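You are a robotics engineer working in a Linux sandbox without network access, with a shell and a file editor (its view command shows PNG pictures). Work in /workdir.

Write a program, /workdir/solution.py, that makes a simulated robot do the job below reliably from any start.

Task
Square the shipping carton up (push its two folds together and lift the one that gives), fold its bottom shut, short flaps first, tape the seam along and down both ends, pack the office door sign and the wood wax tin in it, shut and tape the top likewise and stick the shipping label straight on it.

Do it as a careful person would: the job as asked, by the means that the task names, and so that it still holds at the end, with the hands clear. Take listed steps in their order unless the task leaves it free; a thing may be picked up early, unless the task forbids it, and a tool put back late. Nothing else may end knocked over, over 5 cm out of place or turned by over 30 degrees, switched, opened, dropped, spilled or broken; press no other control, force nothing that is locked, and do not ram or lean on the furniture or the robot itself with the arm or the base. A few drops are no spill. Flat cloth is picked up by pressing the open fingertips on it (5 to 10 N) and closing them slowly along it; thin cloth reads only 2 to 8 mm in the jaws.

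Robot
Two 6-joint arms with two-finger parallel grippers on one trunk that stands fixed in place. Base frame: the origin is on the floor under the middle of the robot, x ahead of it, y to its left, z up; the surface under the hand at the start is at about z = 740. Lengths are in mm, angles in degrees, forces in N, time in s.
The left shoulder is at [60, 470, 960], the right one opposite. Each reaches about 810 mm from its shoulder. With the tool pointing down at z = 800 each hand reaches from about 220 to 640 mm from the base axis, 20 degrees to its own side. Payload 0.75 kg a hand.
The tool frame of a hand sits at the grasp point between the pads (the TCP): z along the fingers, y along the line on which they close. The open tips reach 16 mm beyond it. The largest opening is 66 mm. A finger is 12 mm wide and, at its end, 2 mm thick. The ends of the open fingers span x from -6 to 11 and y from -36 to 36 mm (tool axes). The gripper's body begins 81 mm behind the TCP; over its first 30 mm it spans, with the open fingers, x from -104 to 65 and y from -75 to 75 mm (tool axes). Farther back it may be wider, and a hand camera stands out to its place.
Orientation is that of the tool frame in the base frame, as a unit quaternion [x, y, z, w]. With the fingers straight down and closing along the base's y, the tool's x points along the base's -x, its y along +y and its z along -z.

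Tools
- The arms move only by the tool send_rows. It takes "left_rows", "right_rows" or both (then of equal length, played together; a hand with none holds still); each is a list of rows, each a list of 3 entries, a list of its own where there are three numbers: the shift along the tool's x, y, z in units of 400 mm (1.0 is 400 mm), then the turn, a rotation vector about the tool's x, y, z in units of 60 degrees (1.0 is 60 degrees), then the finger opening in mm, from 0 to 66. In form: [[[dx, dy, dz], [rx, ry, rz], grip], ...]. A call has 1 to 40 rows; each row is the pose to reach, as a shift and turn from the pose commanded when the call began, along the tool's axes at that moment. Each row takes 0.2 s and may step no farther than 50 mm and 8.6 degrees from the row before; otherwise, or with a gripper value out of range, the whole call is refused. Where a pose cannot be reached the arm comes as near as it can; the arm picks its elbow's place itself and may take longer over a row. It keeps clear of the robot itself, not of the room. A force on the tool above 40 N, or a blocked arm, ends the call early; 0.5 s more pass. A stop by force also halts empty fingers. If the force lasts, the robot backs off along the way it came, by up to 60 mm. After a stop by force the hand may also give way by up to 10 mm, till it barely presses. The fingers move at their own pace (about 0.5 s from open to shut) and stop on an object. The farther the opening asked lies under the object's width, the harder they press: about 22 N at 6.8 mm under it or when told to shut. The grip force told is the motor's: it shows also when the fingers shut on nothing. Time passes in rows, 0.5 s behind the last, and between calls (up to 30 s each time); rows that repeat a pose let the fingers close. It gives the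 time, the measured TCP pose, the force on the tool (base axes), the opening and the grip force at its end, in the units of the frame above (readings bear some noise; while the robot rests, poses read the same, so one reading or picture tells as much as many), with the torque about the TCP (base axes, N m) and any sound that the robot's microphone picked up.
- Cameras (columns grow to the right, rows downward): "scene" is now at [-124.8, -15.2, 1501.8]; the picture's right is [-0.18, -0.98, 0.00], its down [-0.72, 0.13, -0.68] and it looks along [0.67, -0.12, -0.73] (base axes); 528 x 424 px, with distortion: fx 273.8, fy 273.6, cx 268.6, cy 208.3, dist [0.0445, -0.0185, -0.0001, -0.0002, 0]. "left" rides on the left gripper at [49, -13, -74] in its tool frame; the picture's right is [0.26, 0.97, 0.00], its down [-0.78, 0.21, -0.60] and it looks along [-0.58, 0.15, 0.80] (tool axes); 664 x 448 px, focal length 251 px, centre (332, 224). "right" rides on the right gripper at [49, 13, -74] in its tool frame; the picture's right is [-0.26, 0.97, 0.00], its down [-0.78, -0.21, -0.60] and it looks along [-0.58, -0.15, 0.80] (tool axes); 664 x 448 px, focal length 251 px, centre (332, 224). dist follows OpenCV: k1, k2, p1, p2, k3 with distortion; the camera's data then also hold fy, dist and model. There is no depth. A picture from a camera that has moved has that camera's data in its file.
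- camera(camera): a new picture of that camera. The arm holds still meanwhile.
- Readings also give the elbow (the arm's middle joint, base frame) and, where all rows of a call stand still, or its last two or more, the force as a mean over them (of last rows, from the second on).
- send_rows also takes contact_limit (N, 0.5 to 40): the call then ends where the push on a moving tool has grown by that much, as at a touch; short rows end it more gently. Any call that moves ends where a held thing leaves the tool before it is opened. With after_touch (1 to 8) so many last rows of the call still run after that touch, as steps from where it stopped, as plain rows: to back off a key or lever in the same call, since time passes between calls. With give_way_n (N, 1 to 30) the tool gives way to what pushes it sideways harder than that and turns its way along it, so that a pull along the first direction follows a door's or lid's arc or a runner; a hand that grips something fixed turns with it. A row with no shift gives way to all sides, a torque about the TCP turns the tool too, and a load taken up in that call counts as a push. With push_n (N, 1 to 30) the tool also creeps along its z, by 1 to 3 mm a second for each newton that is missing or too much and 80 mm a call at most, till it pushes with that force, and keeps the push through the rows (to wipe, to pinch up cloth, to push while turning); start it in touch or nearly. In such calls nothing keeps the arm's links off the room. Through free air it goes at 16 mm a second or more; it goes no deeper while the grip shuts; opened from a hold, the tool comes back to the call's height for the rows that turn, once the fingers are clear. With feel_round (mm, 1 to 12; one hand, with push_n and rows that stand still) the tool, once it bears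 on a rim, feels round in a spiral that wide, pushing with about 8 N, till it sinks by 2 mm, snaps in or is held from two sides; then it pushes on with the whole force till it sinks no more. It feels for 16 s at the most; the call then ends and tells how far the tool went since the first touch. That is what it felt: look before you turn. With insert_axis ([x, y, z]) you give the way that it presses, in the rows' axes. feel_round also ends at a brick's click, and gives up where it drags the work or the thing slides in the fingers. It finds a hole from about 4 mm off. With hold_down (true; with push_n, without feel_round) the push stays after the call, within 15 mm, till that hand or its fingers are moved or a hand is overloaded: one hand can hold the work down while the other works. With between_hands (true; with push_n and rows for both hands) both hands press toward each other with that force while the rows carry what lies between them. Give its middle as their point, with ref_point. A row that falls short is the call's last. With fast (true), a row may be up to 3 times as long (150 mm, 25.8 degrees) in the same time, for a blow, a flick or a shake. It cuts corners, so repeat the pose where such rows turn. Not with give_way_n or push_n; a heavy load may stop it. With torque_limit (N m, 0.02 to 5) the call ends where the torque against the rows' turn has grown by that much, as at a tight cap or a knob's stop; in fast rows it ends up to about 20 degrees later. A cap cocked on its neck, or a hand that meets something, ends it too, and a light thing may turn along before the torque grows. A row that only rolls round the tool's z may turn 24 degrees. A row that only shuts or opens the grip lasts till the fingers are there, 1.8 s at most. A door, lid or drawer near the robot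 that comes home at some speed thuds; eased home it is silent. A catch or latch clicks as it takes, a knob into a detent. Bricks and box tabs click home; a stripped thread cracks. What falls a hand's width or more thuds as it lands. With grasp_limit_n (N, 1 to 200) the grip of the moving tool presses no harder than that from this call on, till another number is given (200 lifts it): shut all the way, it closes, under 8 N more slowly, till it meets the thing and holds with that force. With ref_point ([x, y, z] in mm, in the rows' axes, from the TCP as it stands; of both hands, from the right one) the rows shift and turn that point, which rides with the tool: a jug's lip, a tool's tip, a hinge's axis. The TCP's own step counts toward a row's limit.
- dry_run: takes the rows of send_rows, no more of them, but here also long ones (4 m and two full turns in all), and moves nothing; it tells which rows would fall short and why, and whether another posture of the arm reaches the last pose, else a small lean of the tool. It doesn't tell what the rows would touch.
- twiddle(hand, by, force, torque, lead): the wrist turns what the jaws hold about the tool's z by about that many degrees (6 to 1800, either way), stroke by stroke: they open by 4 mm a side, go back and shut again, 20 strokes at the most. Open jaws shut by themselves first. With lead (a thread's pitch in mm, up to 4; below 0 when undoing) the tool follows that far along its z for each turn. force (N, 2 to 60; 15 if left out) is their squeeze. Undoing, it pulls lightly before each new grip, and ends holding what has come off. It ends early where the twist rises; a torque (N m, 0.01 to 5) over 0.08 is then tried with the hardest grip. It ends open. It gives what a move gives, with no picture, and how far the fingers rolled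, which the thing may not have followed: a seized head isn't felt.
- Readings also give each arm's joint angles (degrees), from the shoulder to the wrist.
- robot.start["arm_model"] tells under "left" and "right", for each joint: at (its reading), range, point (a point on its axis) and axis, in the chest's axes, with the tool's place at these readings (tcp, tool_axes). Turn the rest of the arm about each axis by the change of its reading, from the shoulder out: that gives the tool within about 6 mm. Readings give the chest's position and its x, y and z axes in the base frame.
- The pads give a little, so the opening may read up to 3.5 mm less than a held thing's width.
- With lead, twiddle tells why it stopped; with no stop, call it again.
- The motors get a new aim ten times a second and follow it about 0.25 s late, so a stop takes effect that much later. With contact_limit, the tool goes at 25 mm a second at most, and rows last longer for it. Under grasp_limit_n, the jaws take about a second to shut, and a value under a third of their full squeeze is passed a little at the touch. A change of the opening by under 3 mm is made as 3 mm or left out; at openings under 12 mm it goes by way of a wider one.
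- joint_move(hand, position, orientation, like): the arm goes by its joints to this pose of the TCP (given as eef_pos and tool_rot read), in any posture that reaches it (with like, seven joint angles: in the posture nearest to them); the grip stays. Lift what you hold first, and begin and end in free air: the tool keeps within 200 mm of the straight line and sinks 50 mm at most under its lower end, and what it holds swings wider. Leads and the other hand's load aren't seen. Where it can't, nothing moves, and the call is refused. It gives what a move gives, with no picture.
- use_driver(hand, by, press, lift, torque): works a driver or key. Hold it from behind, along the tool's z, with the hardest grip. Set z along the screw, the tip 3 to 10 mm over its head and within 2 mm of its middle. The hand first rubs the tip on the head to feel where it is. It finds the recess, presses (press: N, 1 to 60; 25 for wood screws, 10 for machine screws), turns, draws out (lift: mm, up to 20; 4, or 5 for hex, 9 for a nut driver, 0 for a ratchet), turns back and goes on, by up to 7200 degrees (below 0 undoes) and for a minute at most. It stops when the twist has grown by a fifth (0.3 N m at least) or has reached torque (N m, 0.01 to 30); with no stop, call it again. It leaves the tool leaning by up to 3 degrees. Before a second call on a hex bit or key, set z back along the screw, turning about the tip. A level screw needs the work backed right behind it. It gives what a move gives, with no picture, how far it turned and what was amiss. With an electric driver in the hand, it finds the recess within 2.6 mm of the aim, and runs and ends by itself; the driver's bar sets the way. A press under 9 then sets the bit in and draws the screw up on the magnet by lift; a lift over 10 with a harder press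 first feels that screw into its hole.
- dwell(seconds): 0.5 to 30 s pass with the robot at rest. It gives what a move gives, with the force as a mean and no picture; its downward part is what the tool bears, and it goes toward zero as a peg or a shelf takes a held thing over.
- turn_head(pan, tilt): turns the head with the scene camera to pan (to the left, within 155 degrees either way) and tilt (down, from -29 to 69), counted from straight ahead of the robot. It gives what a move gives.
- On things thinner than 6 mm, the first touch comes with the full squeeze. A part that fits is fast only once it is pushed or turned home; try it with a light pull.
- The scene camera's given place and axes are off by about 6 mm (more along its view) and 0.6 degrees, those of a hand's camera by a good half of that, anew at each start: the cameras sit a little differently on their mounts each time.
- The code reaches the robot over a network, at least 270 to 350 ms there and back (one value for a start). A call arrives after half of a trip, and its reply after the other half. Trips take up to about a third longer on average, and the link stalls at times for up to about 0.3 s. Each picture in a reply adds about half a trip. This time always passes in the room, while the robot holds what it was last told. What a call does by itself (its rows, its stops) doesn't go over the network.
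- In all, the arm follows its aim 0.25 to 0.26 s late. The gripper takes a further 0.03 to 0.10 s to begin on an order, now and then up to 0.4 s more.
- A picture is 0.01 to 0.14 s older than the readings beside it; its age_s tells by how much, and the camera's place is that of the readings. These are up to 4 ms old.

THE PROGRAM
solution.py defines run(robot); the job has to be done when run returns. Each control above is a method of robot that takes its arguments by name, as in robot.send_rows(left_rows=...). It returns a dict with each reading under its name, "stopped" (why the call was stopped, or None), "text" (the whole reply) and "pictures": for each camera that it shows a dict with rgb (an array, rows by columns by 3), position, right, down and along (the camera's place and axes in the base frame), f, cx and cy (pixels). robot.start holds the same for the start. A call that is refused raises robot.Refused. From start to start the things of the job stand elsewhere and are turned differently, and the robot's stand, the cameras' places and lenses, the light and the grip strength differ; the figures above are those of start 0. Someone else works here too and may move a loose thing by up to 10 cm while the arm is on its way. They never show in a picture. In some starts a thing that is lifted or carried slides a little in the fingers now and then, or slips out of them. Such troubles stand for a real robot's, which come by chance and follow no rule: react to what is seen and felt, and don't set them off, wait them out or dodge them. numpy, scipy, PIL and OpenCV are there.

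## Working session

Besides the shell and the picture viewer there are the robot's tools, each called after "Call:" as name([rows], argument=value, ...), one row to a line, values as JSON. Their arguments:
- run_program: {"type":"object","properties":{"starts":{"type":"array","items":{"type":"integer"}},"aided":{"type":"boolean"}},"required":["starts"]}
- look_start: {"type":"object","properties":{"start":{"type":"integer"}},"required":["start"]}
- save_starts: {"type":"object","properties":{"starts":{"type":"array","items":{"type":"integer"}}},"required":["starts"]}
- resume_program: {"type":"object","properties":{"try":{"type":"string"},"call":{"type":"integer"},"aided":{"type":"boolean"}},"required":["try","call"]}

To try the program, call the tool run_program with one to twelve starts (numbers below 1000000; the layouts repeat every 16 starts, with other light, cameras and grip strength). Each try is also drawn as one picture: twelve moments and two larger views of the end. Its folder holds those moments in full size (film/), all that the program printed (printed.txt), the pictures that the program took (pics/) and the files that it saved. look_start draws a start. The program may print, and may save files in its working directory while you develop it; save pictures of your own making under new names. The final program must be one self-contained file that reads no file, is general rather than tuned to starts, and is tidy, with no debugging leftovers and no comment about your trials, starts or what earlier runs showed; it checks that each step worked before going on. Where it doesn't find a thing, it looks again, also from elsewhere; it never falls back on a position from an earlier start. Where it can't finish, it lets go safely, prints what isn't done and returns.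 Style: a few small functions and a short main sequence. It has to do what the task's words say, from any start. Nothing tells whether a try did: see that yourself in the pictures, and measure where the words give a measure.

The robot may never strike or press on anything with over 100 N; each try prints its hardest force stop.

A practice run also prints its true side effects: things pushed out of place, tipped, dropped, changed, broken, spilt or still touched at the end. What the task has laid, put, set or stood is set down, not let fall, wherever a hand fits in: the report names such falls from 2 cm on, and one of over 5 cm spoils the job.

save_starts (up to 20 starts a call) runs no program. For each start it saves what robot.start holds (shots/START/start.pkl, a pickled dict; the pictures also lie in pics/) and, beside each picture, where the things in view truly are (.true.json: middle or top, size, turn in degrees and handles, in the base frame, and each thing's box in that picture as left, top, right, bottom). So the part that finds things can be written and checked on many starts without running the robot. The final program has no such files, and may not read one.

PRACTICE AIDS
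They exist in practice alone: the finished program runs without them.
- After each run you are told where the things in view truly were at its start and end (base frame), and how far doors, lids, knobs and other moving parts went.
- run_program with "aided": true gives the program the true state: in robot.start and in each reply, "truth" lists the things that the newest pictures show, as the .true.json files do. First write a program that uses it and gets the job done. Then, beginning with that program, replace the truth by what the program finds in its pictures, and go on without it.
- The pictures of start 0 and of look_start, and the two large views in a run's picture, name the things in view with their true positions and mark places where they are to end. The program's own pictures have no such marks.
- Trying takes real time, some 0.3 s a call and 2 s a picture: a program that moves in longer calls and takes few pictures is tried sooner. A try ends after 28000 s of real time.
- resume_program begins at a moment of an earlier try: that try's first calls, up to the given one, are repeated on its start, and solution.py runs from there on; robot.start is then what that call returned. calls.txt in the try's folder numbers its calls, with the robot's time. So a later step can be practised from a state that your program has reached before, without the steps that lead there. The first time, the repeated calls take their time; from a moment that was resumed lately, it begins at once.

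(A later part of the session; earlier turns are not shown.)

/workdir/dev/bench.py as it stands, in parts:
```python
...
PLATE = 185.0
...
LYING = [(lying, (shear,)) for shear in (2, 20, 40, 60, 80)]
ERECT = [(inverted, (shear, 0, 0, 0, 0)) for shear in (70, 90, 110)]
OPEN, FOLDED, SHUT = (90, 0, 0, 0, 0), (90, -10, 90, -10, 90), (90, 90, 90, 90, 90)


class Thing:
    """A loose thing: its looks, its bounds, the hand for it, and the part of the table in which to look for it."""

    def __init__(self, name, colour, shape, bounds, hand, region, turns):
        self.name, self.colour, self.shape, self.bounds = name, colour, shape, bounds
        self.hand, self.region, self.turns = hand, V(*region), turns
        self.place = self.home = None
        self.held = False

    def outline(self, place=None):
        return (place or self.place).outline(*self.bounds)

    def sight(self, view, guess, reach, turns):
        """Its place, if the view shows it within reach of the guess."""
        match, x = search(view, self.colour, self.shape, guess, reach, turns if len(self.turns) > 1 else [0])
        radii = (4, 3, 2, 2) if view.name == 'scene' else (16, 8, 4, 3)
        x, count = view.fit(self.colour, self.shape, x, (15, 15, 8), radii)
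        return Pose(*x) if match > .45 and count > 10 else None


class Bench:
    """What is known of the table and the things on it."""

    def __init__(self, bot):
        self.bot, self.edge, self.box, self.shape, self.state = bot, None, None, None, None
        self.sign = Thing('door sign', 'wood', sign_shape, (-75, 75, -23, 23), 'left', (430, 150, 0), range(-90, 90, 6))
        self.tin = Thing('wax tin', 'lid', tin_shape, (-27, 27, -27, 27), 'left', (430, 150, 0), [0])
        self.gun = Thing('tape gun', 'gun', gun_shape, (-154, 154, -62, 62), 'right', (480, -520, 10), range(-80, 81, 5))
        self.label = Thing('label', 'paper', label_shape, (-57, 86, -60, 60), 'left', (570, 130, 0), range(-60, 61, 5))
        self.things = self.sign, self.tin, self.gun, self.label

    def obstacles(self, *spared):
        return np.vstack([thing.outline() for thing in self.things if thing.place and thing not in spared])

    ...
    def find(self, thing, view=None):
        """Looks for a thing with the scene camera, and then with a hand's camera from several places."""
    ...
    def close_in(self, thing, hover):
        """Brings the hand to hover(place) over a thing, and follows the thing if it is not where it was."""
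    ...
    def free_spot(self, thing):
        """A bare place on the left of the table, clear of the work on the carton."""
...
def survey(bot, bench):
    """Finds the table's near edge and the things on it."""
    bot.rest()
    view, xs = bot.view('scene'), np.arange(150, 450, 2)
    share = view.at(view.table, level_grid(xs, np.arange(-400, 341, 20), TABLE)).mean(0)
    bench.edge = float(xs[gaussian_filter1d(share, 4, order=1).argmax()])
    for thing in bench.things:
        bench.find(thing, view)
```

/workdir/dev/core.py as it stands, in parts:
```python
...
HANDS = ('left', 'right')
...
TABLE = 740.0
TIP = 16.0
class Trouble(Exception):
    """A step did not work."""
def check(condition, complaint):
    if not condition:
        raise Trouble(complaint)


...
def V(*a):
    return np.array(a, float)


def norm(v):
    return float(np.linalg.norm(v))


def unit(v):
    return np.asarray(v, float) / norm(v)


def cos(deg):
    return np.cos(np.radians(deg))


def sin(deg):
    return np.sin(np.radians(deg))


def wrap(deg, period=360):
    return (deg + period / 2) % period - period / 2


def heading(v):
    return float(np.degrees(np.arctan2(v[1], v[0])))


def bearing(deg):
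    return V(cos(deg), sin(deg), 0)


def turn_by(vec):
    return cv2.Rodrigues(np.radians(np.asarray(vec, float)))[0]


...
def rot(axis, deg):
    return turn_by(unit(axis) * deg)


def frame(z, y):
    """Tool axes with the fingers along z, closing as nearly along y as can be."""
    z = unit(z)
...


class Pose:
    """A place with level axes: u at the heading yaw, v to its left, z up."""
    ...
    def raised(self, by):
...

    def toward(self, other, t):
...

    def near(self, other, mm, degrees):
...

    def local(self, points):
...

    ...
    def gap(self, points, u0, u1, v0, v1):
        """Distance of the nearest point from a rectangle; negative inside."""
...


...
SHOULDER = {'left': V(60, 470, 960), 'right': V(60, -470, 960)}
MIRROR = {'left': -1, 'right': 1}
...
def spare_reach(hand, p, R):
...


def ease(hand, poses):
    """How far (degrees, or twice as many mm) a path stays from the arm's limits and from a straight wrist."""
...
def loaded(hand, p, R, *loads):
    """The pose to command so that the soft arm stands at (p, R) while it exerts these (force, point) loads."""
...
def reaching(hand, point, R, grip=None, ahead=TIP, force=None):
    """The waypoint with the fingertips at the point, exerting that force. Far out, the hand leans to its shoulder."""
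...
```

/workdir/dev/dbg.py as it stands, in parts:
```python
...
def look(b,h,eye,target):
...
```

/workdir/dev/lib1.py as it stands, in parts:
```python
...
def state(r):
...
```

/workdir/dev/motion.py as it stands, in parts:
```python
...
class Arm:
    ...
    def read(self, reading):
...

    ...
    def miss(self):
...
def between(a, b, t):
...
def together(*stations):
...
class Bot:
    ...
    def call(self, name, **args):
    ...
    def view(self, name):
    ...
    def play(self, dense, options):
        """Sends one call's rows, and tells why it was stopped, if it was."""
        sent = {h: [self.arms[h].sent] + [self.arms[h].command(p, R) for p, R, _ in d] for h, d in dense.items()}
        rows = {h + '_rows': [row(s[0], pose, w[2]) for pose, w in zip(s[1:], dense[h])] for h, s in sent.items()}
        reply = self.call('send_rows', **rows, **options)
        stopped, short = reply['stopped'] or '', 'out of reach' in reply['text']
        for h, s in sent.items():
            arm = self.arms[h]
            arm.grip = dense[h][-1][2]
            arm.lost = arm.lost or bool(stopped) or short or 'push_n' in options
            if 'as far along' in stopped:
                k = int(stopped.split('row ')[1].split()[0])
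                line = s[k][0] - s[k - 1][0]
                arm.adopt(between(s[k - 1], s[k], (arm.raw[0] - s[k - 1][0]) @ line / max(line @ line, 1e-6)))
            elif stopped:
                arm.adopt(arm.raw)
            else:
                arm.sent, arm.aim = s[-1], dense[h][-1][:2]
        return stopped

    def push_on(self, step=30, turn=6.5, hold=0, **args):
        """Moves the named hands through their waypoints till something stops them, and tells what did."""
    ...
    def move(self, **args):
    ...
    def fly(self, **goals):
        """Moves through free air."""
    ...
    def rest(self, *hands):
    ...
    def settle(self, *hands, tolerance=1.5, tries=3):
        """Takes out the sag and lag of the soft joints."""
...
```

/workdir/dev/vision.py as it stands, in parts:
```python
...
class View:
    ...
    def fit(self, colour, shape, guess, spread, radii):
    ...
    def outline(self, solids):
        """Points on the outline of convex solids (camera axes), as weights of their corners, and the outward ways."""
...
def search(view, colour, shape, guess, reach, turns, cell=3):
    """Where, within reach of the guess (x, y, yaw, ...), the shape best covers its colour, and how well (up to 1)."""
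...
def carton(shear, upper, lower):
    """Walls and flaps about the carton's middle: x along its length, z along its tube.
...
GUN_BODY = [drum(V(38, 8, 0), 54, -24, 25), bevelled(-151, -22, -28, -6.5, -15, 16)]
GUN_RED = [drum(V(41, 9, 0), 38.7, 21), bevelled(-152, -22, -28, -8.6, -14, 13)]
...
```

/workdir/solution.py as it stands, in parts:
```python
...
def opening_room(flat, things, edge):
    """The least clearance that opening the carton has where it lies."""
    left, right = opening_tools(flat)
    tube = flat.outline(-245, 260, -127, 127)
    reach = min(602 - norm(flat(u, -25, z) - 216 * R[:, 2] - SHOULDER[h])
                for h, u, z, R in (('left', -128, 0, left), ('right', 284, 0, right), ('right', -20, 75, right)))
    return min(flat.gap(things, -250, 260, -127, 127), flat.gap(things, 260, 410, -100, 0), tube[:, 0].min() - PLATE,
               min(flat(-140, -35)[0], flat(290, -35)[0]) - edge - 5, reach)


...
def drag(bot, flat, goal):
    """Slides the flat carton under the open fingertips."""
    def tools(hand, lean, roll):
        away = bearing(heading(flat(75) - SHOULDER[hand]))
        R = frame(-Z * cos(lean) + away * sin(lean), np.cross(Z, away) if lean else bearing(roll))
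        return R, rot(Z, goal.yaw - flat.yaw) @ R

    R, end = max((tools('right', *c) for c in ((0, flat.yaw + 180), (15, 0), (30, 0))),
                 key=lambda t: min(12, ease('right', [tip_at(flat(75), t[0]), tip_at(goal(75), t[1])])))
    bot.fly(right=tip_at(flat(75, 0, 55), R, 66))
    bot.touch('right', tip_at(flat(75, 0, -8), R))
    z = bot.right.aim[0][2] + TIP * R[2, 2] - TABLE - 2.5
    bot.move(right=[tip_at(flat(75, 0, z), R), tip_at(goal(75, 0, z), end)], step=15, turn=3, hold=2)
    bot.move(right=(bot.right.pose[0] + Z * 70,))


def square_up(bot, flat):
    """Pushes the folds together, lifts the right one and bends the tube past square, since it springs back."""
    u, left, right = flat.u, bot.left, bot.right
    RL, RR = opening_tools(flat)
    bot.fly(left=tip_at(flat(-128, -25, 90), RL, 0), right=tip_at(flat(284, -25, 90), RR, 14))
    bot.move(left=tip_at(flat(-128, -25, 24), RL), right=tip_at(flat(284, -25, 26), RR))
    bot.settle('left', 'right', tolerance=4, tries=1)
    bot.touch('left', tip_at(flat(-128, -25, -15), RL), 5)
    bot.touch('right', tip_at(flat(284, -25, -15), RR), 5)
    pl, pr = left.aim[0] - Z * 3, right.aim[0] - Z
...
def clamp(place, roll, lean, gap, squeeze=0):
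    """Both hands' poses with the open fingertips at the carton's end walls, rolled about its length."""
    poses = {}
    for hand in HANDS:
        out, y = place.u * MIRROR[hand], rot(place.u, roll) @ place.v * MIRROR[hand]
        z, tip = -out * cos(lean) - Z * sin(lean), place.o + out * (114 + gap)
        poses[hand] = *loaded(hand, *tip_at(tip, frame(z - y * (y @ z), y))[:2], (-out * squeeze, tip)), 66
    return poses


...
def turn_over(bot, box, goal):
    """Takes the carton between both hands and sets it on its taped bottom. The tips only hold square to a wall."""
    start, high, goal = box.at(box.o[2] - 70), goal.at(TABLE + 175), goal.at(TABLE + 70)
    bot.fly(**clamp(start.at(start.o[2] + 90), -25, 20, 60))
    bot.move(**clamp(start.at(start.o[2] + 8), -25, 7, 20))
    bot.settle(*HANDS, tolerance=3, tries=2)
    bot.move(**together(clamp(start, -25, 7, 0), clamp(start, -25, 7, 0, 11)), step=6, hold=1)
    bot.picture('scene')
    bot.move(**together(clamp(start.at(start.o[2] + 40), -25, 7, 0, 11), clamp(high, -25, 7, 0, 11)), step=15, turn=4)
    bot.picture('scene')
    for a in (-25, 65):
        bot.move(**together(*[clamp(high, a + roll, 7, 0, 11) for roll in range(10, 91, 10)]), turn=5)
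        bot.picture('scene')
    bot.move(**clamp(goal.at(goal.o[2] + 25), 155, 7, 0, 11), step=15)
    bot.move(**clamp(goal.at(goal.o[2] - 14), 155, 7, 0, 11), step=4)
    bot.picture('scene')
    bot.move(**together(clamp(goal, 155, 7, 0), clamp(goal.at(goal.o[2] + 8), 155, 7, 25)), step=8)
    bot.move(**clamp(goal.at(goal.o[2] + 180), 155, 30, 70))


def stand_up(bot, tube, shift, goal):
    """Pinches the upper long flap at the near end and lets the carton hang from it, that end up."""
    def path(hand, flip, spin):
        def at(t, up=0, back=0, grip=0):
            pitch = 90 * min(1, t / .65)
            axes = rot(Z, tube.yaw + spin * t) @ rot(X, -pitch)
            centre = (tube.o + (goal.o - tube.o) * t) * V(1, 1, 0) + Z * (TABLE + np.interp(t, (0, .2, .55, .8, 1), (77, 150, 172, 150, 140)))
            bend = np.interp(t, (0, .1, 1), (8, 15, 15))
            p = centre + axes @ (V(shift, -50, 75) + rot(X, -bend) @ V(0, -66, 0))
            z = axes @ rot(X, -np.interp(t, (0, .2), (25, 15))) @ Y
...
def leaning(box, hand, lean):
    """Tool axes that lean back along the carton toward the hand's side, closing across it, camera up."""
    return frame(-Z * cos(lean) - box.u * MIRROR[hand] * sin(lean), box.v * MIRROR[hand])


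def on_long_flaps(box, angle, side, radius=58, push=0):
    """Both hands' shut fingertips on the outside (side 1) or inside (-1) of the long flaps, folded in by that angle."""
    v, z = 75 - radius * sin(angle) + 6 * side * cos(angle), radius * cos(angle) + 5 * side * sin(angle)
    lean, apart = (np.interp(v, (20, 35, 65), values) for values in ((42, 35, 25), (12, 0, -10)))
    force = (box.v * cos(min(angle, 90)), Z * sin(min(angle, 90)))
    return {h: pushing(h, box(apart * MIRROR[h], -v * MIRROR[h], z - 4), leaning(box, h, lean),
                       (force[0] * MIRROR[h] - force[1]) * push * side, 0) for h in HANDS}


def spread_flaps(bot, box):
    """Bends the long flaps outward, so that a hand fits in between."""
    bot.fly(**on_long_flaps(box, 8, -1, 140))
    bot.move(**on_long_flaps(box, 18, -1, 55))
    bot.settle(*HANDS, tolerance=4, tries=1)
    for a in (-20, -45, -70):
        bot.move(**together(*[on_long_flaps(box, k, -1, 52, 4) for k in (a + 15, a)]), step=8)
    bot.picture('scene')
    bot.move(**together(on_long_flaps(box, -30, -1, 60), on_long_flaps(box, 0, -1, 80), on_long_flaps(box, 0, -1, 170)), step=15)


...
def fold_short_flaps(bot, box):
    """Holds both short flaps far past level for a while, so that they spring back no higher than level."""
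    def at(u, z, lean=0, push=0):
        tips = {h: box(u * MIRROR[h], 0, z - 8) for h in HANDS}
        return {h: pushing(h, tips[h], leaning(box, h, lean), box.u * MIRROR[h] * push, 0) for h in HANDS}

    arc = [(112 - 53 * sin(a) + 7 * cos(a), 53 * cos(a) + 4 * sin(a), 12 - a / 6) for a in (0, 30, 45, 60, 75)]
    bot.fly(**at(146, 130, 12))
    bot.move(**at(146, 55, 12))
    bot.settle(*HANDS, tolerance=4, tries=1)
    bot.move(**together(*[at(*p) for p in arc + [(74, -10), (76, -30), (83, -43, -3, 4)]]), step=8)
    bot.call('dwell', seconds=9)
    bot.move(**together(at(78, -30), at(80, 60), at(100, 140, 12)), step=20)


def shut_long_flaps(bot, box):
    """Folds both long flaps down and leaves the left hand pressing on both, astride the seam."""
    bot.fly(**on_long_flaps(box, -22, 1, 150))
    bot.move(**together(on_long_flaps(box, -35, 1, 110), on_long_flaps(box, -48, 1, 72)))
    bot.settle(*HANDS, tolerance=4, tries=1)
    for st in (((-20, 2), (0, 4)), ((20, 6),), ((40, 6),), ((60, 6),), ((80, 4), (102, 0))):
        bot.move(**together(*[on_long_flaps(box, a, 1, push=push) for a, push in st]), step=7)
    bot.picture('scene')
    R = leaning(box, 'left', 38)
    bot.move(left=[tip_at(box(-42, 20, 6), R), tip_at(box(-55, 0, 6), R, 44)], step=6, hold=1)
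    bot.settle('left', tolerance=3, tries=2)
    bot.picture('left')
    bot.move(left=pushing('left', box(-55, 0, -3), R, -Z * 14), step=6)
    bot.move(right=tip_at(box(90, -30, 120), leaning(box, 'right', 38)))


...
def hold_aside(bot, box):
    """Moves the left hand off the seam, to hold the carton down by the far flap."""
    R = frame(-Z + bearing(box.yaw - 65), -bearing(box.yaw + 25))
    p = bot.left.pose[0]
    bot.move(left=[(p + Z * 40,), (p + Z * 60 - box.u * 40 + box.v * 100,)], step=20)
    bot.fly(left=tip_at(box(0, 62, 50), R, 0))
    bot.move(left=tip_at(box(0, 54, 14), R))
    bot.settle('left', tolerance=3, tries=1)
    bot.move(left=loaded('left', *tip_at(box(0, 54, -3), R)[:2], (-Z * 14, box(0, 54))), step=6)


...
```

View /tmp/m.png

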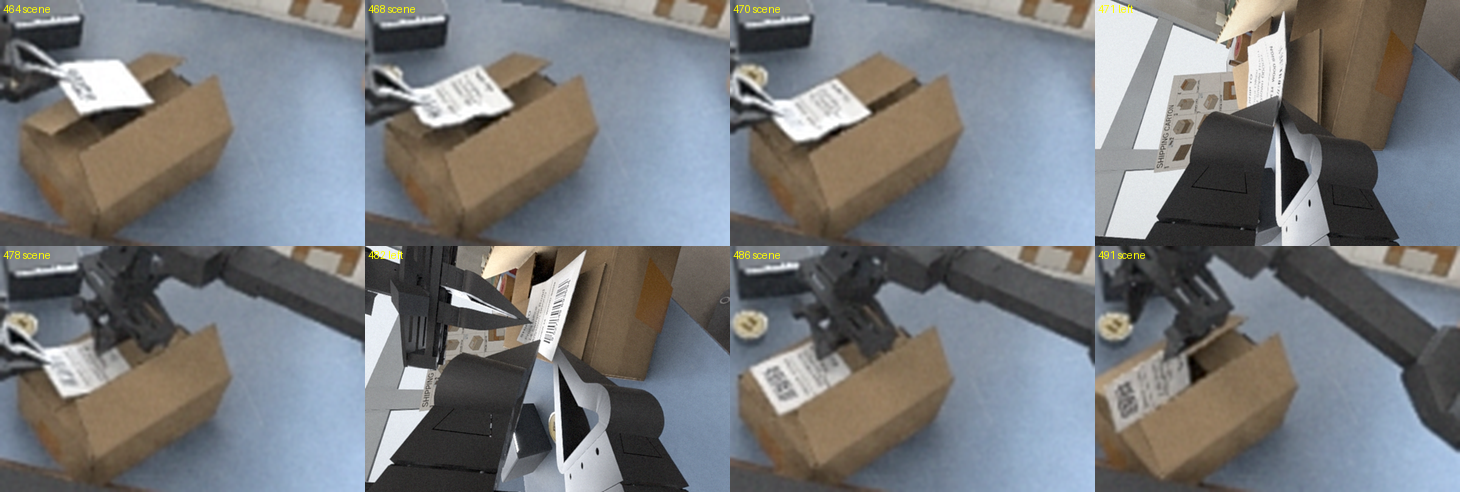

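```bash
cd /workdir/dev; cat > job.py <<'EOF'


# ---------------------------------------------------------------- the sign and the tin

def grasp_axes(place):
    return frame(-Z * cos(14) + place.u * sin(14), place.v)


def grasp_place(bench, thing, place):
    """The thing's place, turned the way the left hand best takes it."""
    away = heading(place.o - SHOULDER['left'])
    if thing is bench.sign:
        return Pose(*place.o[:2], away + wrap(place.yaw - away, 180))
    return max((Pose(*place.o[:2], away + turn) for turn in range(-75, 76, 15)),
               key=lambda p: min(p.gap(bench.obstacles(thing), -15, 15, -45, 45), 15) - abs(p.yaw - away) / 30)


def pick_up(bot, bench, thing):
    def hover(place):
        place = grasp_place(bench, thing, place)
        return reaching('left', place(-35, 0, 125), grasp_axes(place), 66, 0)

    place = thing.place = grasp_place(bench, thing, bench.close_in(thing, hover))
    bot.move(left=(place(0, 0, 55), grasp_axes(place)))
    bot.settle('left')
    bot.move(left=(place(0, 0, 21),), step=10)
    thing.take(bot)
    bot.move(left=(place(0, 0, 80),), step=15)


def set_down(bot, thing, place):
    bot.move(left=(place(0, 0, 45), grasp_axes(place)), step=20)
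    bot.settle('left', tolerance=3, tries=1)
    bot.move(left=(place(0, 0, 18),), step=6)
    thing.let_go(bot, 66)
    thing.place = place
    bot.move(left=(place(0, 0, 125),))


def make_room(bot, bench):
    """Moves the sign and the tin aside, where the carton will be worked on."""
    for thing in sorted((bench.sign, bench.tin), key=lambda thing: -bench.find(thing).o[1]):
        if thing.outline()[:, 1].min() < 245:
            spot = bench.free_spot(thing)
            pick_up(bot, bench, thing)
            way = np.linspace(thing.place.o, spot.o, 12)
            height = 80 if bench.label.place.gap(way, *bench.label.bounds) > 90 else 140
            bot.move(left=[(thing.place(0, 0, height),), (spot(0, 0, height), grasp_axes(spot))], step=25)
            set_down(bot, thing, spot)
            check(bench.find(thing).near(spot, 30, 91), 'the %s is not where it was put' % thing.name)


def pack(bot, bench, thing, side):
    """Sets a thing down in the carton, on that side of its middle line."""
    box = bench.carton((upright, SPREAD))
    bench.find(thing)
    pick_up(bot, bench, thing)

    def at(v, z, tilt):
        return box(3, v * side, z), rot(box.u, tilt * side) @ grasp_axes(box)

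    bot.move(left=(V(*thing.place.o[:2], box.o[2] + 140),))
    bench.hover(left=at(0, 140, 0))
    bot.move(left=at(0, 20, 0))
    bot.settle('left', tolerance=3, tries=2)
    bot.move(left=[at(14, -15, 8), at(31, -45, 16), at(31, -77, 16)], step=7, turn=3)
    check(box.local(bot.left.pose[0])[2] < -58, 'the %s does not go down into the carton' % thing.name)
    thing.let_go(bot, thing.width + 9)
    bot.move(left=[at(24, -35, 16), at(0, 20, 0), at(0, 140, 0)], step=12, turn=4)
    thing.place = None
    bot.view('left')


# ---------------------------------------------------------------- opening the carton

def opening_axes(flat):
    return {hand: rot(flat.v, 33 * MIRROR[hand]) @ frame(-Z, -flat.u) for hand in HANDS}


def opening_room(flat, things, edge):
    """The least clearance that opening the carton has where it lies."""
    axes = opening_axes(flat)
    reach = [spare_reach(h, flat(u, -25, z) - TIP * axes[h][:, 2], axes[h])
             for h, u, z in (('left', -128, 0), ('right', 284, 0), ('right', -20, 75))]
    return min(flat.gap(things, -215, 260, -127, 127), flat.gap(things, -260, -128, -90, 80),
               flat.gap(things, 260, 410, -100, 0), min(flat(-215, -127)[0], flat(260, -127)[0]) - PLATE,
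               min(flat(-140, -35)[0], flat(290, -35)[0]) - edge - 5, *reach)


def opening_place(flat, things, edge):
    """A place near the flat carton's own with room to open it."""
    def merit(place):
        sweep = flat.toward(place, .5).gap(things, -110, 260, -127, 127)
        return min(opening_room(place, things, edge), 35) + min(sweep, 0) - norm(place(75) - flat(75)) / 40 \
            - abs(place.yaw - flat.yaw) / 8

    return max((Pose(x, y, yaw) for x in range(310, 520, 10) for y in range(-260, 30, 10) for yaw in range(-105, -59, 5)),
               key=merit)


def drag(bot, bench, goal):
    """Slides the flat carton under the open fingertips."""
    flat = bench.box

    def at(place, z, *push):
        force = -Z * push[0] + unit(goal(75) - flat(75) + Z) * push[1] if push else None
        return reaching('right', place(75, 0, z), frame(-Z, -place.u), 66, force=force)

    bench.hover(right=at(flat, 80))
    bot.move(right=[at(flat, 30), at(flat, 11, 13, 0)], step=10)
    bot.move(right=[at(flat.toward(goal, t), 11, 14, 5) for t in (.1, .4, .7, 1)], step=15, turn=3, hold=2)
    bot.move(right=[at(goal, 11, 8, 0), at(goal, 80)], step=15)


def touch_table(bot, hand, point, R):
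    for _ in range(4):
        bot.push_on(**{hand: reaching(hand, point - Z * 15, R)}, contact_limit=5)
        if bot.arms[hand].tip[2] < TABLE + 9:
            return
    raise Trouble('the %s hand does not get down to the table' % hand)


def square_up(bot, bench):
    """Pushes the folds together, lifts the right one and bends the tube past square, since it springs back."""
    flat, left, right = bench.box, bot.left, bot.right
    u, axes, spots = flat.u, opening_axes(flat), {'left': flat(-128, -25), 'right': flat(284, -25)}
    bench.hover(**{h: reaching(h, spots[h] + Z * 90, axes[h], grip) for h, grip in zip(HANDS, (0, 14))})
    bot.move(**{h: reaching(h, spots[h] + Z * 25, axes[h]) for h in HANDS})
    bot.settle(*HANDS, tolerance=4, tries=1)
    for hand in HANDS:
        touch_table(bot, hand, spots[hand], axes[hand])
    pl, pr = left.aim[0] - Z * 3, right.aim[0] - Z
    bot.push_on(left=[(pl + u * 15,), (pl + u * 32,)], right=[(pr - u * 20,), (pr - u * 58,)], step=5)
    hinge = right.pose[0] - u * 150 - Z * 3

    def arc(angles, lead, radius=150):
        return [(hinge + u * (radius * cos(a) - lead) + Z * radius * sin(a),) for a in angles]

    bot.push_on(right=(right.aim[0] + Z * 28,), step=3)
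    bot.push_on(right=arc([15], 25) + arc([20], 20) + arc([25], 16), step=6)
    bot.push_on(left=reaching('left', pl + u * 22 + axes['left'][:, 2] * TIP + Z * 3, rot(flat.v, -12) @ axes['left']),
                right=arc((35, 45, 55, 65), 14), step=8)
    bot.push_on(right=arc((75, 82, 89), 8, 148), step=6)
    bot.push_on(right=(None,), hold=6, push_n=12, insert_axis=list(right.sent[1].T @ -Z))
    p = left.aim[0]
    bot.push_on(left=[(p - u * 20 + Z * 6,), (p - u * 70 + Z * 60,), (p - u * 200 + Z * 220,)], step=12)
    bot.push_on(right=arc(range(93, 130, 3), 8, 147), step=8, hold=8)
    bot.push_on(right=arc(range(120, 69, -5), 4, 149) + arc([68], 0, 165) + arc([70], 0, 240), step=10)


def stand_up(bot, bench):
    """Pinches the upper long flap at the near end and lets the carton hang from it, that end up."""
    shift, rise = 75 * cos(bench.state[0]), 75 * sin(bench.state[0])
    tube, goal = Pose(*bench.box(shift)[:2], bench.box.yaw), bench.site

    def path(flip, spin):
        def at(t, up=0, back=0, grip=0):
            axes = rot(Z, tube.yaw + spin * t) @ rot(X, -90 * min(1, t / .65))
            centre = tube.toward(goal, t)(0, 0, np.interp(t, (0, .2, .55, .8, 1), (rise + 2, 150, 172, 150, 140)))
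            p = centre + axes @ (V(shift, -50, rise) + rot(X, -np.interp(t, (0, .1), (8, 15))) @ V(0, -66, 0))
            z = axes @ rot(X, -np.interp(t, (0, .2), (25, 15))) @ Y
            return p + Z * up - z * back, frame(z, np.cross(axes[:, 0], z) * flip), grip

        return [at(0, 70, 70, 60), at(0, -4, 50, 60), at(0, -4, 0, 60), at(0, 4)] + [at(t / 15) for t in range(1, 16)]

    turn = wrap(goal.yaw - tube.yaw, 180)
    ways = [path(flip, spin) for flip in (1, -1) for spin in (turn, turn - 180, turn + 180)]
    hand, way = max(((h, way) for h in HANDS for way in ways), key=lambda option: ease(*option))
    arm = bot.arms[hand]
    bench.hover(**{hand: way[0]})
    bot.move(**{hand: way[1]})
    bot.settle(hand, tolerance=3, tries=2)
    bot.move(**{hand: way[2]}, step=12)
    bot.move(**{hand: way[3]}, hold=3)
    check(arm.width > 1.5, 'the flap was missed')
    bot.move(**{hand: way[4:]}, step=20, turn=5)
    p, R = arm.aim
    plumb = rot(np.cross(R[:, 2], -Z), 12) @ R
    bot.move(**{hand: (p - Z * (14 - arm.miss()[2]) + (R - plumb)[:, 2] * 66, plumb)}, step=4, turn=2)
    bot.grip(**{hand: 40})
    bot.move(**{hand: (arm.aim[0] + Z * 70,)})


def erect(bot, bench):
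    """Opens the flat carton and stands it on its top flaps."""
    for _ in range(8):
        flat = bench.carton(*LYING, *ERECT)
        if bench.shape is inverted:
            return
        if bench.state[0] > 30:
            stand_up(bot, bench)
            continue
        things = bench.obstacles()
        goal, room = opening_place(flat, things, bench.edge), opening_room(flat, things, bench.edge)
        if room < min(15, opening_room(goal, things, bench.edge) - 14):
            drag(bot, bench, goal)
        else:
            square_up(bot, bench)
    raise Trouble('the carton does not stand up')


# ---------------------------------------------------------------- moving the carton

def carry(bot, bench, goal, bends=()):
    """Takes the open carton to the goal by its short flaps, and there shears it through these angles."""
    box, shear, goal = bench.box, bench.state[0], goal.at(bench.box.o[2])

    def at(hand, flip, place, angle, z, grip=0):
        wall = bearing(place.yaw + angle) * MIRROR[hand]
        return reaching(hand, place(111 * MIRROR[hand], 0, z) - wall * 45, frame(-Z, np.cross(wall, Z) * flip), grip, 0)

    lifted = [(box.toward(goal, t), shear + (90 - shear) * t, 60) for t in (0, .25, .5, .75, 1)]
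    lifted += [(goal, angle, 57) for angle in bends]
    flips = {h: max((1, -1), key=lambda flip: ease(h, [at(h, flip, *s) for s in lifted])) for h in HANDS}

    def both(*station):
        return {h: at(h, flips[h], *station) for h in HANDS}

    bench.hover(**both(box, shear, 120, 56))
    bot.move(**both(box, shear, 46, 56))
    bot.settle(*HANDS, tolerance=4, tries=1)
    bot.grip(left=0, right=0, hold=3)
    check(min(bot.left.width, bot.right.width) > 1.5, 'a short flap was missed')
    bot.move(**together(*[both(*station) for station in lifted]), step=10, turn=4)
    bot.move(**both(goal, 90, 42), step=5)
    bot.grip(left=40, right=40)
    bot.move(**both(goal, 90, 125, 40))


def set_on_site(bot, bench, *states):
    """Brings the open carton to where its flaps are folded, and bends it square there."""
    for _ in range(4):
        box = bench.carton(*states, yaw=bench.site.yaw - 25)
        square = bench.state[0] > 80
        if square and box.near(bench.site, 22, 9):
            return
        carry(bot, bench, bench.site, () if square else [*range(100, 161, 10), *[160] * 12, *range(150, 89, -10)])
    raise Trouble('the carton does not stand square in its place')


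def clamp(place, roll, lean, gap, squeeze=0):
    """Both hands' poses with the open fingertips at the carton's end walls, rolled about its length."""
    poses = {}
    for hand in HANDS:
        out, y = place.u * MIRROR[hand], rot(place.u, roll) @ place.v * MIRROR[hand]
        z, tip = -out * cos(lean) - Z * sin(lean), place.o + out * (114 + gap)
        R = frame(z - y * (y @ z), y)
        poses[hand] = *loaded(hand, tip - TIP * R[:, 2], R, (-out * squeeze, tip)), 66
    return poses


def swivel(bot, bench, goal):
    """Slides and turns the shut carton on the table between the fingertips."""
    start = bench.box.raised(-40)
    goal = goal.at(start.o[2])
    bench.hover(**clamp(start.raised(100), 180, 70, 35))
    bot.move(**clamp(start, 180, 56, 24))
    bot.settle(*HANDS, tolerance=4, tries=2)
    bot.move(**together(*[clamp(start.toward(goal, t / 6), 180, 56, 4) for t in range(7)]), step=10, turn=3)
    bot.move(**together(clamp(goal, 180, 56, 30), clamp(goal.raised(100), 180, 56, 70)), step=15)


def roll_over(bot, bench, goal):
    """Takes the carton between both hands and sets it on its taped bottom. The tips only hold square to a wall."""
    start, high, goal = bench.box.raised(-70), goal.at(TABLE + 175), goal.at(TABLE + 70)
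    bench.hover(**clamp(start.raised(90), -25, 20, 60))
    bot.move(**clamp(start.raised(8), -25, 7, 20))
    bot.settle(*HANDS, tolerance=3, tries=2)
    bot.move(**together(clamp(start, -25, 7, 0), clamp(start, -25, 7, 0, 11)), step=6, hold=1)
    bot.move(**together(clamp(start.raised(40), -25, 7, 0, 11), clamp(high, -25, 7, 0, 11)), step=15, turn=4)
    bot.move(**together(*[clamp(high, roll, 7, 0, 11) for roll in range(-15, 156, 10)]), turn=5)
    bot.move(**clamp(goal.raised(25), 155, 7, 0, 11), step=15)
    bot.move(**clamp(goal.raised(-14), 155, 7, 0, 11), step=4)
    bot.move(**together(clamp(goal, 155, 7, 0), clamp(goal.raised(8), 155, 7, 25)), step=8)
    bot.move(**clamp(goal.raised(180), 155, 30, 70))


def turn_over(bot, bench):
    goal = Pose(bench.edge + 95, np.clip(bench.gun.outline()[:, 1].max() + 320, -60, -20), -90)
    for _ in range(6):
        box = bench.carton((inverted, SHUT), (upright, OPEN))
        if bench.shape is upright:
            return
        if box.near(goal, 30, 10):
            roll_over(bot, bench, goal)
        else:
            swivel(bot, bench, goal)
            bench.box = goal
    raise Trouble('the carton does not turn over')


# ---------------------------------------------------------------- the flaps

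def leaning(box, hand, lean):
    """Tool axes that lean back along the carton toward the hand's side, closing across it, camera up."""
    return frame(-Z * cos(lean) - box.u * MIRROR[hand] * sin(lean), box.v * MIRROR[hand])


def on_long_flaps(box, angle, side, radius=58, push=0):
    """Both hands' shut fingertips on the outside (side 1) or inside (-1) of the long flaps, folded in by that angle."""
    v, z = 75 - radius * sin(angle) + 6 * side * cos(angle), radius * cos(angle) + 5 * side * sin(angle)
    lean, apart = (np.interp(v, (20, 35, 65), values) for values in ((42, 35, 25), (12, 0, -10)))
    inward, down = box.v * cos(min(angle, 90)), -Z * sin(min(angle, 90))
    return {h: reaching(h, box(apart * MIRROR[h], -v * MIRROR[h], z - 4), leaning(box, h, lean), 0,
                        force=(inward * MIRROR[h] + down) * push * side) for h in HANDS}


def spread_flaps(bot, bench):
    """Bends the long flaps outward, so that a hand fits in between."""
    box = bench.carton((upright, OPEN), (upright, SPREAD))
    bench.hover(**on_long_flaps(box, 8, -1, 140))
    bot.move(**on_long_flaps(box, 18, -1, 55))
    bot.settle(*HANDS, tolerance=4, tries=1)
    bot.move(**together(*[on_long_flaps(box, a, -1, 52, 4) for a in (-5, -20, -30, -45, -55, -70)]), step=8, hold=6)
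    bot.move(**together(*[on_long_flaps(box, a, -1, r) for a, r in ((-30, 60), (0, 80), (0, 170))]), step=15)


def fold_short_flaps(bot, bench):
    """Holds both short flaps far past level for a while, so that they spring back no higher than level."""
    box = bench.box

    def at(u, z, lean=0, push=0):
        return {h: reaching(h, box(u * MIRROR[h], 0, z - 8), leaning(box, h, lean), 0, force=box.u * MIRROR[h] * push)
                for h in HANDS}

    arc = [(112 - 53 * sin(a) + 7 * cos(a), 53 * cos(a) + 4 * sin(a), 12 - a / 6) for a in (0, 30, 45, 60, 75)]
    bench.hover(**at(146, 130, 12))
    bot.move(**at(146, 55, 12))
    bot.settle(*HANDS, tolerance=4, tries=1)
    bot.move(**together(*[at(*p) for p in arc + [(74, -10), (76, -30), (83, -43, -3, 4)]]), step=8)
    bot.call('dwell', seconds=9)
    bot.move(**together(at(78, -30), at(80, 60), at(100, 140, 12)), step=20)


def shut_long_flaps(bot, bench):
    """Folds both long flaps down and leaves the left hand pressing on both, astride the seam."""
    box = bench.box
    bench.hover(**on_long_flaps(box, -20, 1, 135))
    bot.move(**together(on_long_flaps(box, -35, 1, 105), on_long_flaps(box, -46, 1, 70)))
    bot.settle(*HANDS, tolerance=4, tries=1)
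    folding = (-20, 2), (0, 4), (20, 6), (40, 6), (60, 6), (80, 4), (102, 0)
    bot.move(**together(*[on_long_flaps(box, a, 1, push=push) for a, push in folding]), step=7, hold=2)
    R = leaning(box, 'left', 38)
    bot.move(left=[reaching('left', box(-42, 20, 6), R), reaching('left', box(-55, 0, 6), R, 44)], step=6, hold=1)
    bot.settle('left', tolerance=3, tries=2)
    bot.move(left=reaching('left', box(-55, 0, -3), R, force=-Z * 14), step=6)
    bot.move(right=reaching('right', box(90, -30, 120), leaning(box, 'right', 38)))
    bot.rest('right')


# ---------------------------------------------------------------- the tape gun

ROLLER = V(141.5, -50.5, 0)


def gun_grip(x):
    """The tool's axes and point in the gun's frame, from the gun's pitch, three shifts, twist and roll in the jaws."""
    return turn_by((x[5], 0, x[4])).T @ rot(Y, -x[0]) @ frame(-Z, -Y), V(x[1], x[3] - 17, x[2])


def gun_pose(origin, axes, grip):
    """The tool's pose that puts the held gun's frame there."""
    R, p = gun_grip(grip)
    return origin + axes @ p, axes @ R


def sight_grip(bot, bench):
    """Sees how the gun lies in the jaws, since it droops and may slide."""
    p, R = bot.right.pose

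    def held(parts):
        return lambda x: [p + (part - gun_grip(x)[1]) @ gun_grip(x)[0] @ R.T for part in parts]

    grip, _ = bot.view('right').fit('red', held(GUN_RED), bench.grip, (12, 8, 8, 1.5, 5, 2), (60, 40, 25, 12, 6, 3))
    bench.grip, count = bot.view('scene').fit('gun', held(GUN_BODY), grip, (3, 3, 3, 3, 2, 2), (5, 3, 2, 2))
    check(count > 20, 'the tape gun is not to be seen in the hand')


def take_gun(bot, bench):
    def at(place, z):
        return *gun_pose(place(0, 0, 29 + z), rot(Z, place.yaw), (33, -43.4, -6, 0, 0, 0)), 60

    gun = bench.gun
    bench.find(gun, bot.view('scene'))
    place = bench.close_in(gun, lambda place: at(place, 110))
    bot.move(right=at(place, 38))
    bot.settle('right')
    bot.move(right=at(place, 0), step=10)
    gun.take(bot)
    gun.home, bench.grip = gun.home or place, V(40, -43.4, -2, 0, 0, 0)
    bot.move(right=[at(place, 60)[:2], at(place, 280)[:2]], step=15)


def return_gun(bot, bench):
    def at(z):
        return gun_pose(bench.gun.home(0, 0, 29 + z), rot(Z, bench.gun.home.yaw), bench.grip)

    bot.fly(right=at(280))
    bot.move(right=at(90), step=20)
    sight_grip(bot, bench)
    bot.move(right=at(30), step=10)
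    bot.settle('right', tolerance=4, tries=2)
    bot.move(right=at(-4), step=5, hold=1)
    bench.gun.let_go(bot, 60)
    bench.gun.place = bench.gun.home
    bot.move(right=(bot.right.aim[0] + Z * 130,))


class Taper:
    """Leads the gun's roller along the carton's seam."""

    def __init__(self, bot, bench):
        self.bot, self.bench, self.bias = bot, bench, np.zeros(3)

    def pose(self, u, z, slope, along=0, up=0):
        """The tool's pose with the roller at (u, z), pushing with (along, up), and the gun rising at that slope."""
        box = self.bench.box
        x, y = box.u * cos(slope) - Z * sin(slope), box.u * sin(slope) + Z * cos(slope)
        axes, roller = np.column_stack([x, y, np.cross(x, y)]), box(u, 0, z)
        p, R = gun_pose(roller - axes @ ROLLER, axes, self.bench.grip)
        p, R = loaded('right', p, R, (box.u * along + Z * up, roller), (Z * 5, p + (roller - p) * .42))
        return p + box(*self.bias) - box.o, R

    def roller(self):
        (p, R), (axes, point) = self.bot.right.pose, gun_grip(self.bench.grip)
        return self.bench.box.local(p + R @ axes.T @ (ROLLER - point))

    def go(self, u, z, *how, fix=(0, .7, 0), step=6, turn=3, hold=0):
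        """Moves on, and takes that share of the roller's miss out of the later moves."""
        self.bot.push_on(right=self.pose(u, z, *how), step=step, turn=turn, hold=hold)
        check(self.bench.gun.still_held(self.bot), 'the tape gun has slipped from the hand')
        self.bias -= (self.roller() - V(u, 0, z)) * V(*fix)
        return self.roller()


def hold_aside(bot, box):
    """Moves the left hand off the seam, to hold the carton down by the far flap."""
    R, p = frame(-Z + bearing(box.yaw - 65), -bearing(box.yaw + 25)), bot.left.pose[0]
    bot.move(left=[(p + Z * 40,), (p + Z * 60 - box.u * 40 + box.v * 100,)], step=20)
    bot.fly(left=reaching('left', box(0, 62, 50), R, 0))
    bot.move(left=reaching('left', box(0, 54, 14), R))
    bot.settle('left', tolerance=3, tries=1)
    bot.move(left=reaching('left', box(0, 54, -3), R, force=-Z * 14), step=6)


def lay_tape(bot, bench, push=7):
    """Rolls the tape up the far end wall, along the seam and down the near end wall, where it is cut."""
    gun = Taper(bot, bench)
    bot.fly(right=gun.pose(200, 60, 100))
    sight_grip(bot, bench)
    gun.go(155, -38, 135, fix=(.5, .8, .8), step=20, turn=6)
    gun.go(122, -38, 135, -push, fix=(0, .7, .5), hold=1)
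    wall = gun.go(122, -4, 130, -push)[0]
    for z in range(14, 60, 8):
        if gun.go(120, z, 118, -push)[0] < wall - 8:
            break
    gun.bias[2] *= .5
    gun.go(104, 12, 100, 0, -push)
    gun.go(40, 12, 80, 0, -push)
    hold_aside(bot, bench.box)
    gun.go(-40, 12, 70, 0, -push)
    top = gun.go(-100, 12, 55, 0, -push)[2]
    for u in range(-118, -165, -8):
        if gun.go(u, 12, 42, 0, -push)[2] < top - 9:
            break
    gun.go(-122, -2, 30, push)
    gun.go(-122, -55, 28, push)
    bot.move(right=[gun.pose(*s) for s in ((-150, -55, 28), (-175, -45, 40), (-170, 10, 55), (-120, 70, 70))], step=15)
    bot.move(left=(bot.left.pose[0] + Z * 90,))


def seal(bot, bench, shape):
    """Folds the carton's upper end shut, short flaps first, and tapes it."""
    states = [(shape, state) for state in (OPEN, SPREAD, FOLDED, AJAR, SHUT)]
    bench.carton(*states)
    if bench.state[1] < 25:
        fold_short_flaps(bot, bench)
        bench.carton((shape, FOLDED))
    shut_long_flaps(bot, bench)
    bench.carton((shape, SHUT), clear=False)
    take_gun(bot, bench)
    lay_tape(bot, bench)
    return_gun(bot, bench)
    bench.carton(*states)
    check(min(bench.state[1], bench.state[3]) > 70, 'the tape does not hold the flaps')
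    look(bot,'right',bench.box(270,0,90),bench.box(110,0,-40))


# ---------------------------------------------------------------- the label

def label_grasp(label, back=0, up=0, pitch=20):
    """The left hand's waypoint at the near end of a label: fingers nearly level, closing on its faces."""
    way = bearing(label.yaw - 30)
    return reaching('left', label(-43, 14, up) - way * back, rot(label.v, pitch) @ frame(way, -Z))[:2]


def take_label(bot, bench):
    label = bench.find(bench.label)
    bot.fly(left=(*label_grasp(label, 45, 90), 30))
    bot.move(left=label_grasp(label, 40))
    bot.settle('left')
    bot.view('left')
    bot.move(left=label_grasp(label), step=8)
    bot.settle('left', tries=2)
    bot.grip(left=0, hold=3)
    bench.label.held = True
    bot.move(left=[label_grasp(label, back, up) for back, up in ((0, 15), (5, 40), (30, 90), (30, 150))], step=6)
    bot.view('left'); bot.view('scene')


def stick_label(bot, bench):
    """Lays the label's far end on the carton, presses it on, lets go of the near end and presses that on too."""
    box = bench.carton((upright, SHUT))
    take_label(bot, bench)
    spot = Pose(*box(-8, 32)[:2], box.yaw, box.o[2])

    def held(up, pitch, back=0):
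        sag = 100 - np.sqrt(100 ** 2 - min(up, 60) ** 2)
        return label_grasp(Pose(*spot(sag)[:2], spot.yaw, spot.o[2]), back, up, pitch)

    def tap(u):
        R = leaning(box, 'right', 10)
        bot.move(right=reaching('right', spot(u, 0, 22), R))
        bot.move(right=reaching('right', spot(u), R, force=-Z * 7), step=6, hold=1)
        bot.move(right=reaching('right', spot(u, 0, 22), R), step=10)

    bench.hover(left=held(130, 15))
    bot.move(left=held(75, 15))
    bot.settle('left')
    bot.view('scene'); bot.view('left')
    bot.move(left=[held(45, 15), held(25, 20), held(5, 26)], step=6)
    bot.view('scene'); bot.view('left')
    bot.fly(right=reaching('right', spot(45, 0, 80), leaning(box, 'right', 10), 0))
    for u in (45, 15, -15):
        tap(u)
    bot.grip(left=12)
    bench.label.held = False
    bot.move(left=[held(8, 26, 30), held(70, 26, 80)], step=8)
    tap(-45)
    bot.move(right=(bot.right.aim[0] + Z * 80,))
    bench.carton((upright, SHUT))


# ---------------------------------------------------------------- the job

def back_off(bot, bench, hand):
    """Lets go of the carton, and takes the hand up and out of the work."""
    arm = bot.arms[hand]
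    if not any(thing.hand == hand and thing.still_held(bot) for thing in bench.things):
        bot.push_on(**{hand: (None, None, max(arm.grip, 30))}, hold=2)
    p, R = arm.aim
    p = p - R[:, 2] * 30
    bot.push_on(**{hand: [(p + Z * 10,), reaching(hand, V(*p[:2], max(p[2], 1030)), R, ahead=0)]}, step=15)


def withdraw(bot, bench):
    """Gets both hands clear, and sets down what they hold."""
    try:
        for hand in HANDS:
            back_off(bot, bench, hand)
        if bench.gun.held:
            return_gun(bot, bench)
        for thing in bench.sign, bench.tin:
            if thing.held:
                bot.fly(left=(thing.place(0, 0, 280), grasp_axes(thing.place)))
                set_down(bot, thing, thing.place)
        bot.rest()
    except Trouble as trouble:
        print('On the way out:', trouble)


def persist(bot, bench, step, *args):
    """Tries a step a few times, each time from a fresh look. True if it worked."""
    for _ in range(4):
        try:
            step(bot, bench, *args)
            return True
        except Trouble as trouble:
            print('Trouble:', trouble)
            withdraw(bot, bench)
    return False


def plan(bench):
    return [('calibrate the arms and cameras', calibrate),
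            ('find the things', survey),
            ('make room', make_room),
            ('open the carton', erect),
            ('square it up', set_on_site, *ERECT),
            ('shut and tape the bottom', seal, inverted),
            ('turn the carton over', turn_over),
            ('spread its top flaps', spread_flaps),
            ('pack the door sign', pack, bench.sign, 1),
            ('pack the wax tin', pack, bench.tin, -1),
            ('bring the carton back', set_on_site, (upright, SPREAD)),
            ('shut and tape the top', seal, upright),
            ('stick the label on', stick_label)]


def run(robot):
    bot = Bot(robot)
    bench = Bench(bot)
    steps = plan(bench)
    while steps and persist(bot, bench, *steps[0][1:]):
        steps.pop(0)
    print('Not done: ' + ', '.join(step[0] for step in steps) if steps else 'Done.')
EOF
python3 - <<'EOF'
s=open('/workdir/dev/bench.py').read()
s=s.replace("""OPEN, FOLDED, SHUT = (90, 0, 0, 0, 0), (90, -10, 90, -10, 90), (90, 90, 90, 90, 90)
""","""OPEN, SPREAD, FOLDED = (90, 0, 0, 0, 0), (90, -25, 0, -25, 0), (90, -10, 90, -10, 90)
AJAR, SHUT = (90, 50, 90, 50, 90), (90, 90, 90, 90, 90)
""")
s=s.replace('''    """A loose thing: its looks, its bounds, the hand for it, and the part of the table in which to look for it."""

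    def __init__(self, name, colour, shape, bounds, hand, region, turns):
        self.name, self.colour, self.shape, self.bounds = name, colour, shape, bounds
        self.hand, self.region, self.turns = hand, V(*region), turns
''','''    """A loose thing: its looks and bounds, the hand for it, its width in the jaws, and the part of the table to search."""

    def __init__(self, name, colour, shape, bounds, hand, width, region, turns):
        self.name, self.colour, self.shape, self.bounds = name, colour, shape, bounds
        self.hand, self.width, self.region, self.turns = hand, width, V(*region), turns
''')
s=s.replace('''        return Pose(*x) if match > .45 and count > 10 else None
''','''        return Pose(*x) if match > .45 and count > 10 else None

    def take(self, bot):
        bot.grip(**{self.hand: 0}, hold=3)
        self.held = abs(bot.arms[self.hand].width - self.width) < 5
        check(self.held, 'the %s was missed' % self.name)

    def still_held(self, bot):
        self.held = self.held and bot.arms[self.hand].width > self.width - 8
        return self.held

    def let_go(self, bot, opening):
        check(self.still_held(bot), 'the %s has slipped from the hand' % self.name)
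        self.held = False
        bot.grip(**{self.hand: opening})
''')
s=s.replace("""(-75, 75, -23, 23), 'left', (""","""(-75, 75, -23, 23), 'left', 45, (""").replace("""(-27, 27, -27, 27), 'left', (""","""(-27, 27, -27, 27), 'left', 54, (""").replace("""(-154, 154, -62, 62), 'right', (""","""(-154, 154, -62, 62), 'right', 22, (""").replace("""(-57, 86, -60, 60), 'left', (""","""(-57, 86, -60, 60), 'left', 0, (""")
s=s.replace("""        self.bot, self.edge, self.box, self.shape, self.state = bot, None, None, None, None
""","""        self.bot = bot
        self.edge = self.site = self.box = self.shape = self.state = self.grip = None
""")
s=s.replace("""    for thing in bench.things:
        bench.find(thing, view)
""","""    bench.site = Pose(max(340, bench.edge + 75), -90, -41)
    for thing in bench.things:
        bench.find(thing, view)
""")
open('/workdir/dev/bench.py','w').write(s)
s=open('/workdir/dev/motion.py').read()
s=s.replace("""        for h, s in sent.items():
            arm = self.arms[h]
            arm.grip = dense[h][-1][2]
            arm.lost = arm.lost or bool(stopped) or short or 'push_n' in options
""","""        for h, arm in self.arms.items():
            arm.lost = arm.lost or bool(stopped) or h in sent and (short or 'push_n' in options)
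        for h, s in sent.items():
            arm = self.arms[h]
            arm.grip = dense[h][-1][2]
""")
open('/workdir/dev/motion.py','w').write(s)
EOF
echo "core.py motion.py vision.py bench.py job.py" > parts.txt
grep -o "R\[[^w]*w[0-9.]*" ../runs/060_start9/log.txt | grep -o "w[0-9.]*" | sort | uniq -c | sort -rn | head -4; grep -n "roller\|heard" ../runs/060_start9/log.txt | cut -c1-110 | head -30;  grep -n "roller\|heard" ../runs/05[0-3]_start9/log.txt | cut -c1-130 | tail -24
```

```text
     13 w21.7
      7 w65.7
      3 w22.0
      2 w55.9
7:    roller [150.6  -3.7 -45.8] [ 32.6 -41.3   1.9]
9:   ! heard: rip
11:    roller [117.2  -0.2 -43. ] [ 33.1 -40.6   1.8]
12:   ! heard: rip
14:    roller [114.4   2.1  -5.7] [ 33.  -40.1   2. ]
15:   ! heard: rip
17:    roller [88.   3.5 17.7] [ 33.5 -40.7   1.7]
19:    roller [104.5  -2.2   4.4] [ 35.2 -43.1   0.9]
20:   ! heard: rip, rip, rip
22:    roller [48.4 -1.   5.4] [ 34.5 -40.9   1.3]
33:   ! heard: rip, rip
35:    roller [-29.6  -4.    6.2] [ 35.8 -39.6   0.7]
36:   ! heard: rip, rip, rip, rip
38:    roller [-90.9   0.2   5.2] [ 35.5 -38.9   0.2]
40:    roller [-109.5    1.2    3.8] [ 35.5 -38.1   0.3]
42:    roller [-125.    -3.9   -4.8] [ 35.5 -38.4   0. ]
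43:   ! heard: rip
45:    roller [-104.     4.8   -0.3] [ 31.7 -43.   -0.2]
46:   ! heard: rip, snap, rip
48:    roller [-103.3    2.8  -47. ] [ 31.6 -42.1   0.2]
51:   ! heard: snap
```

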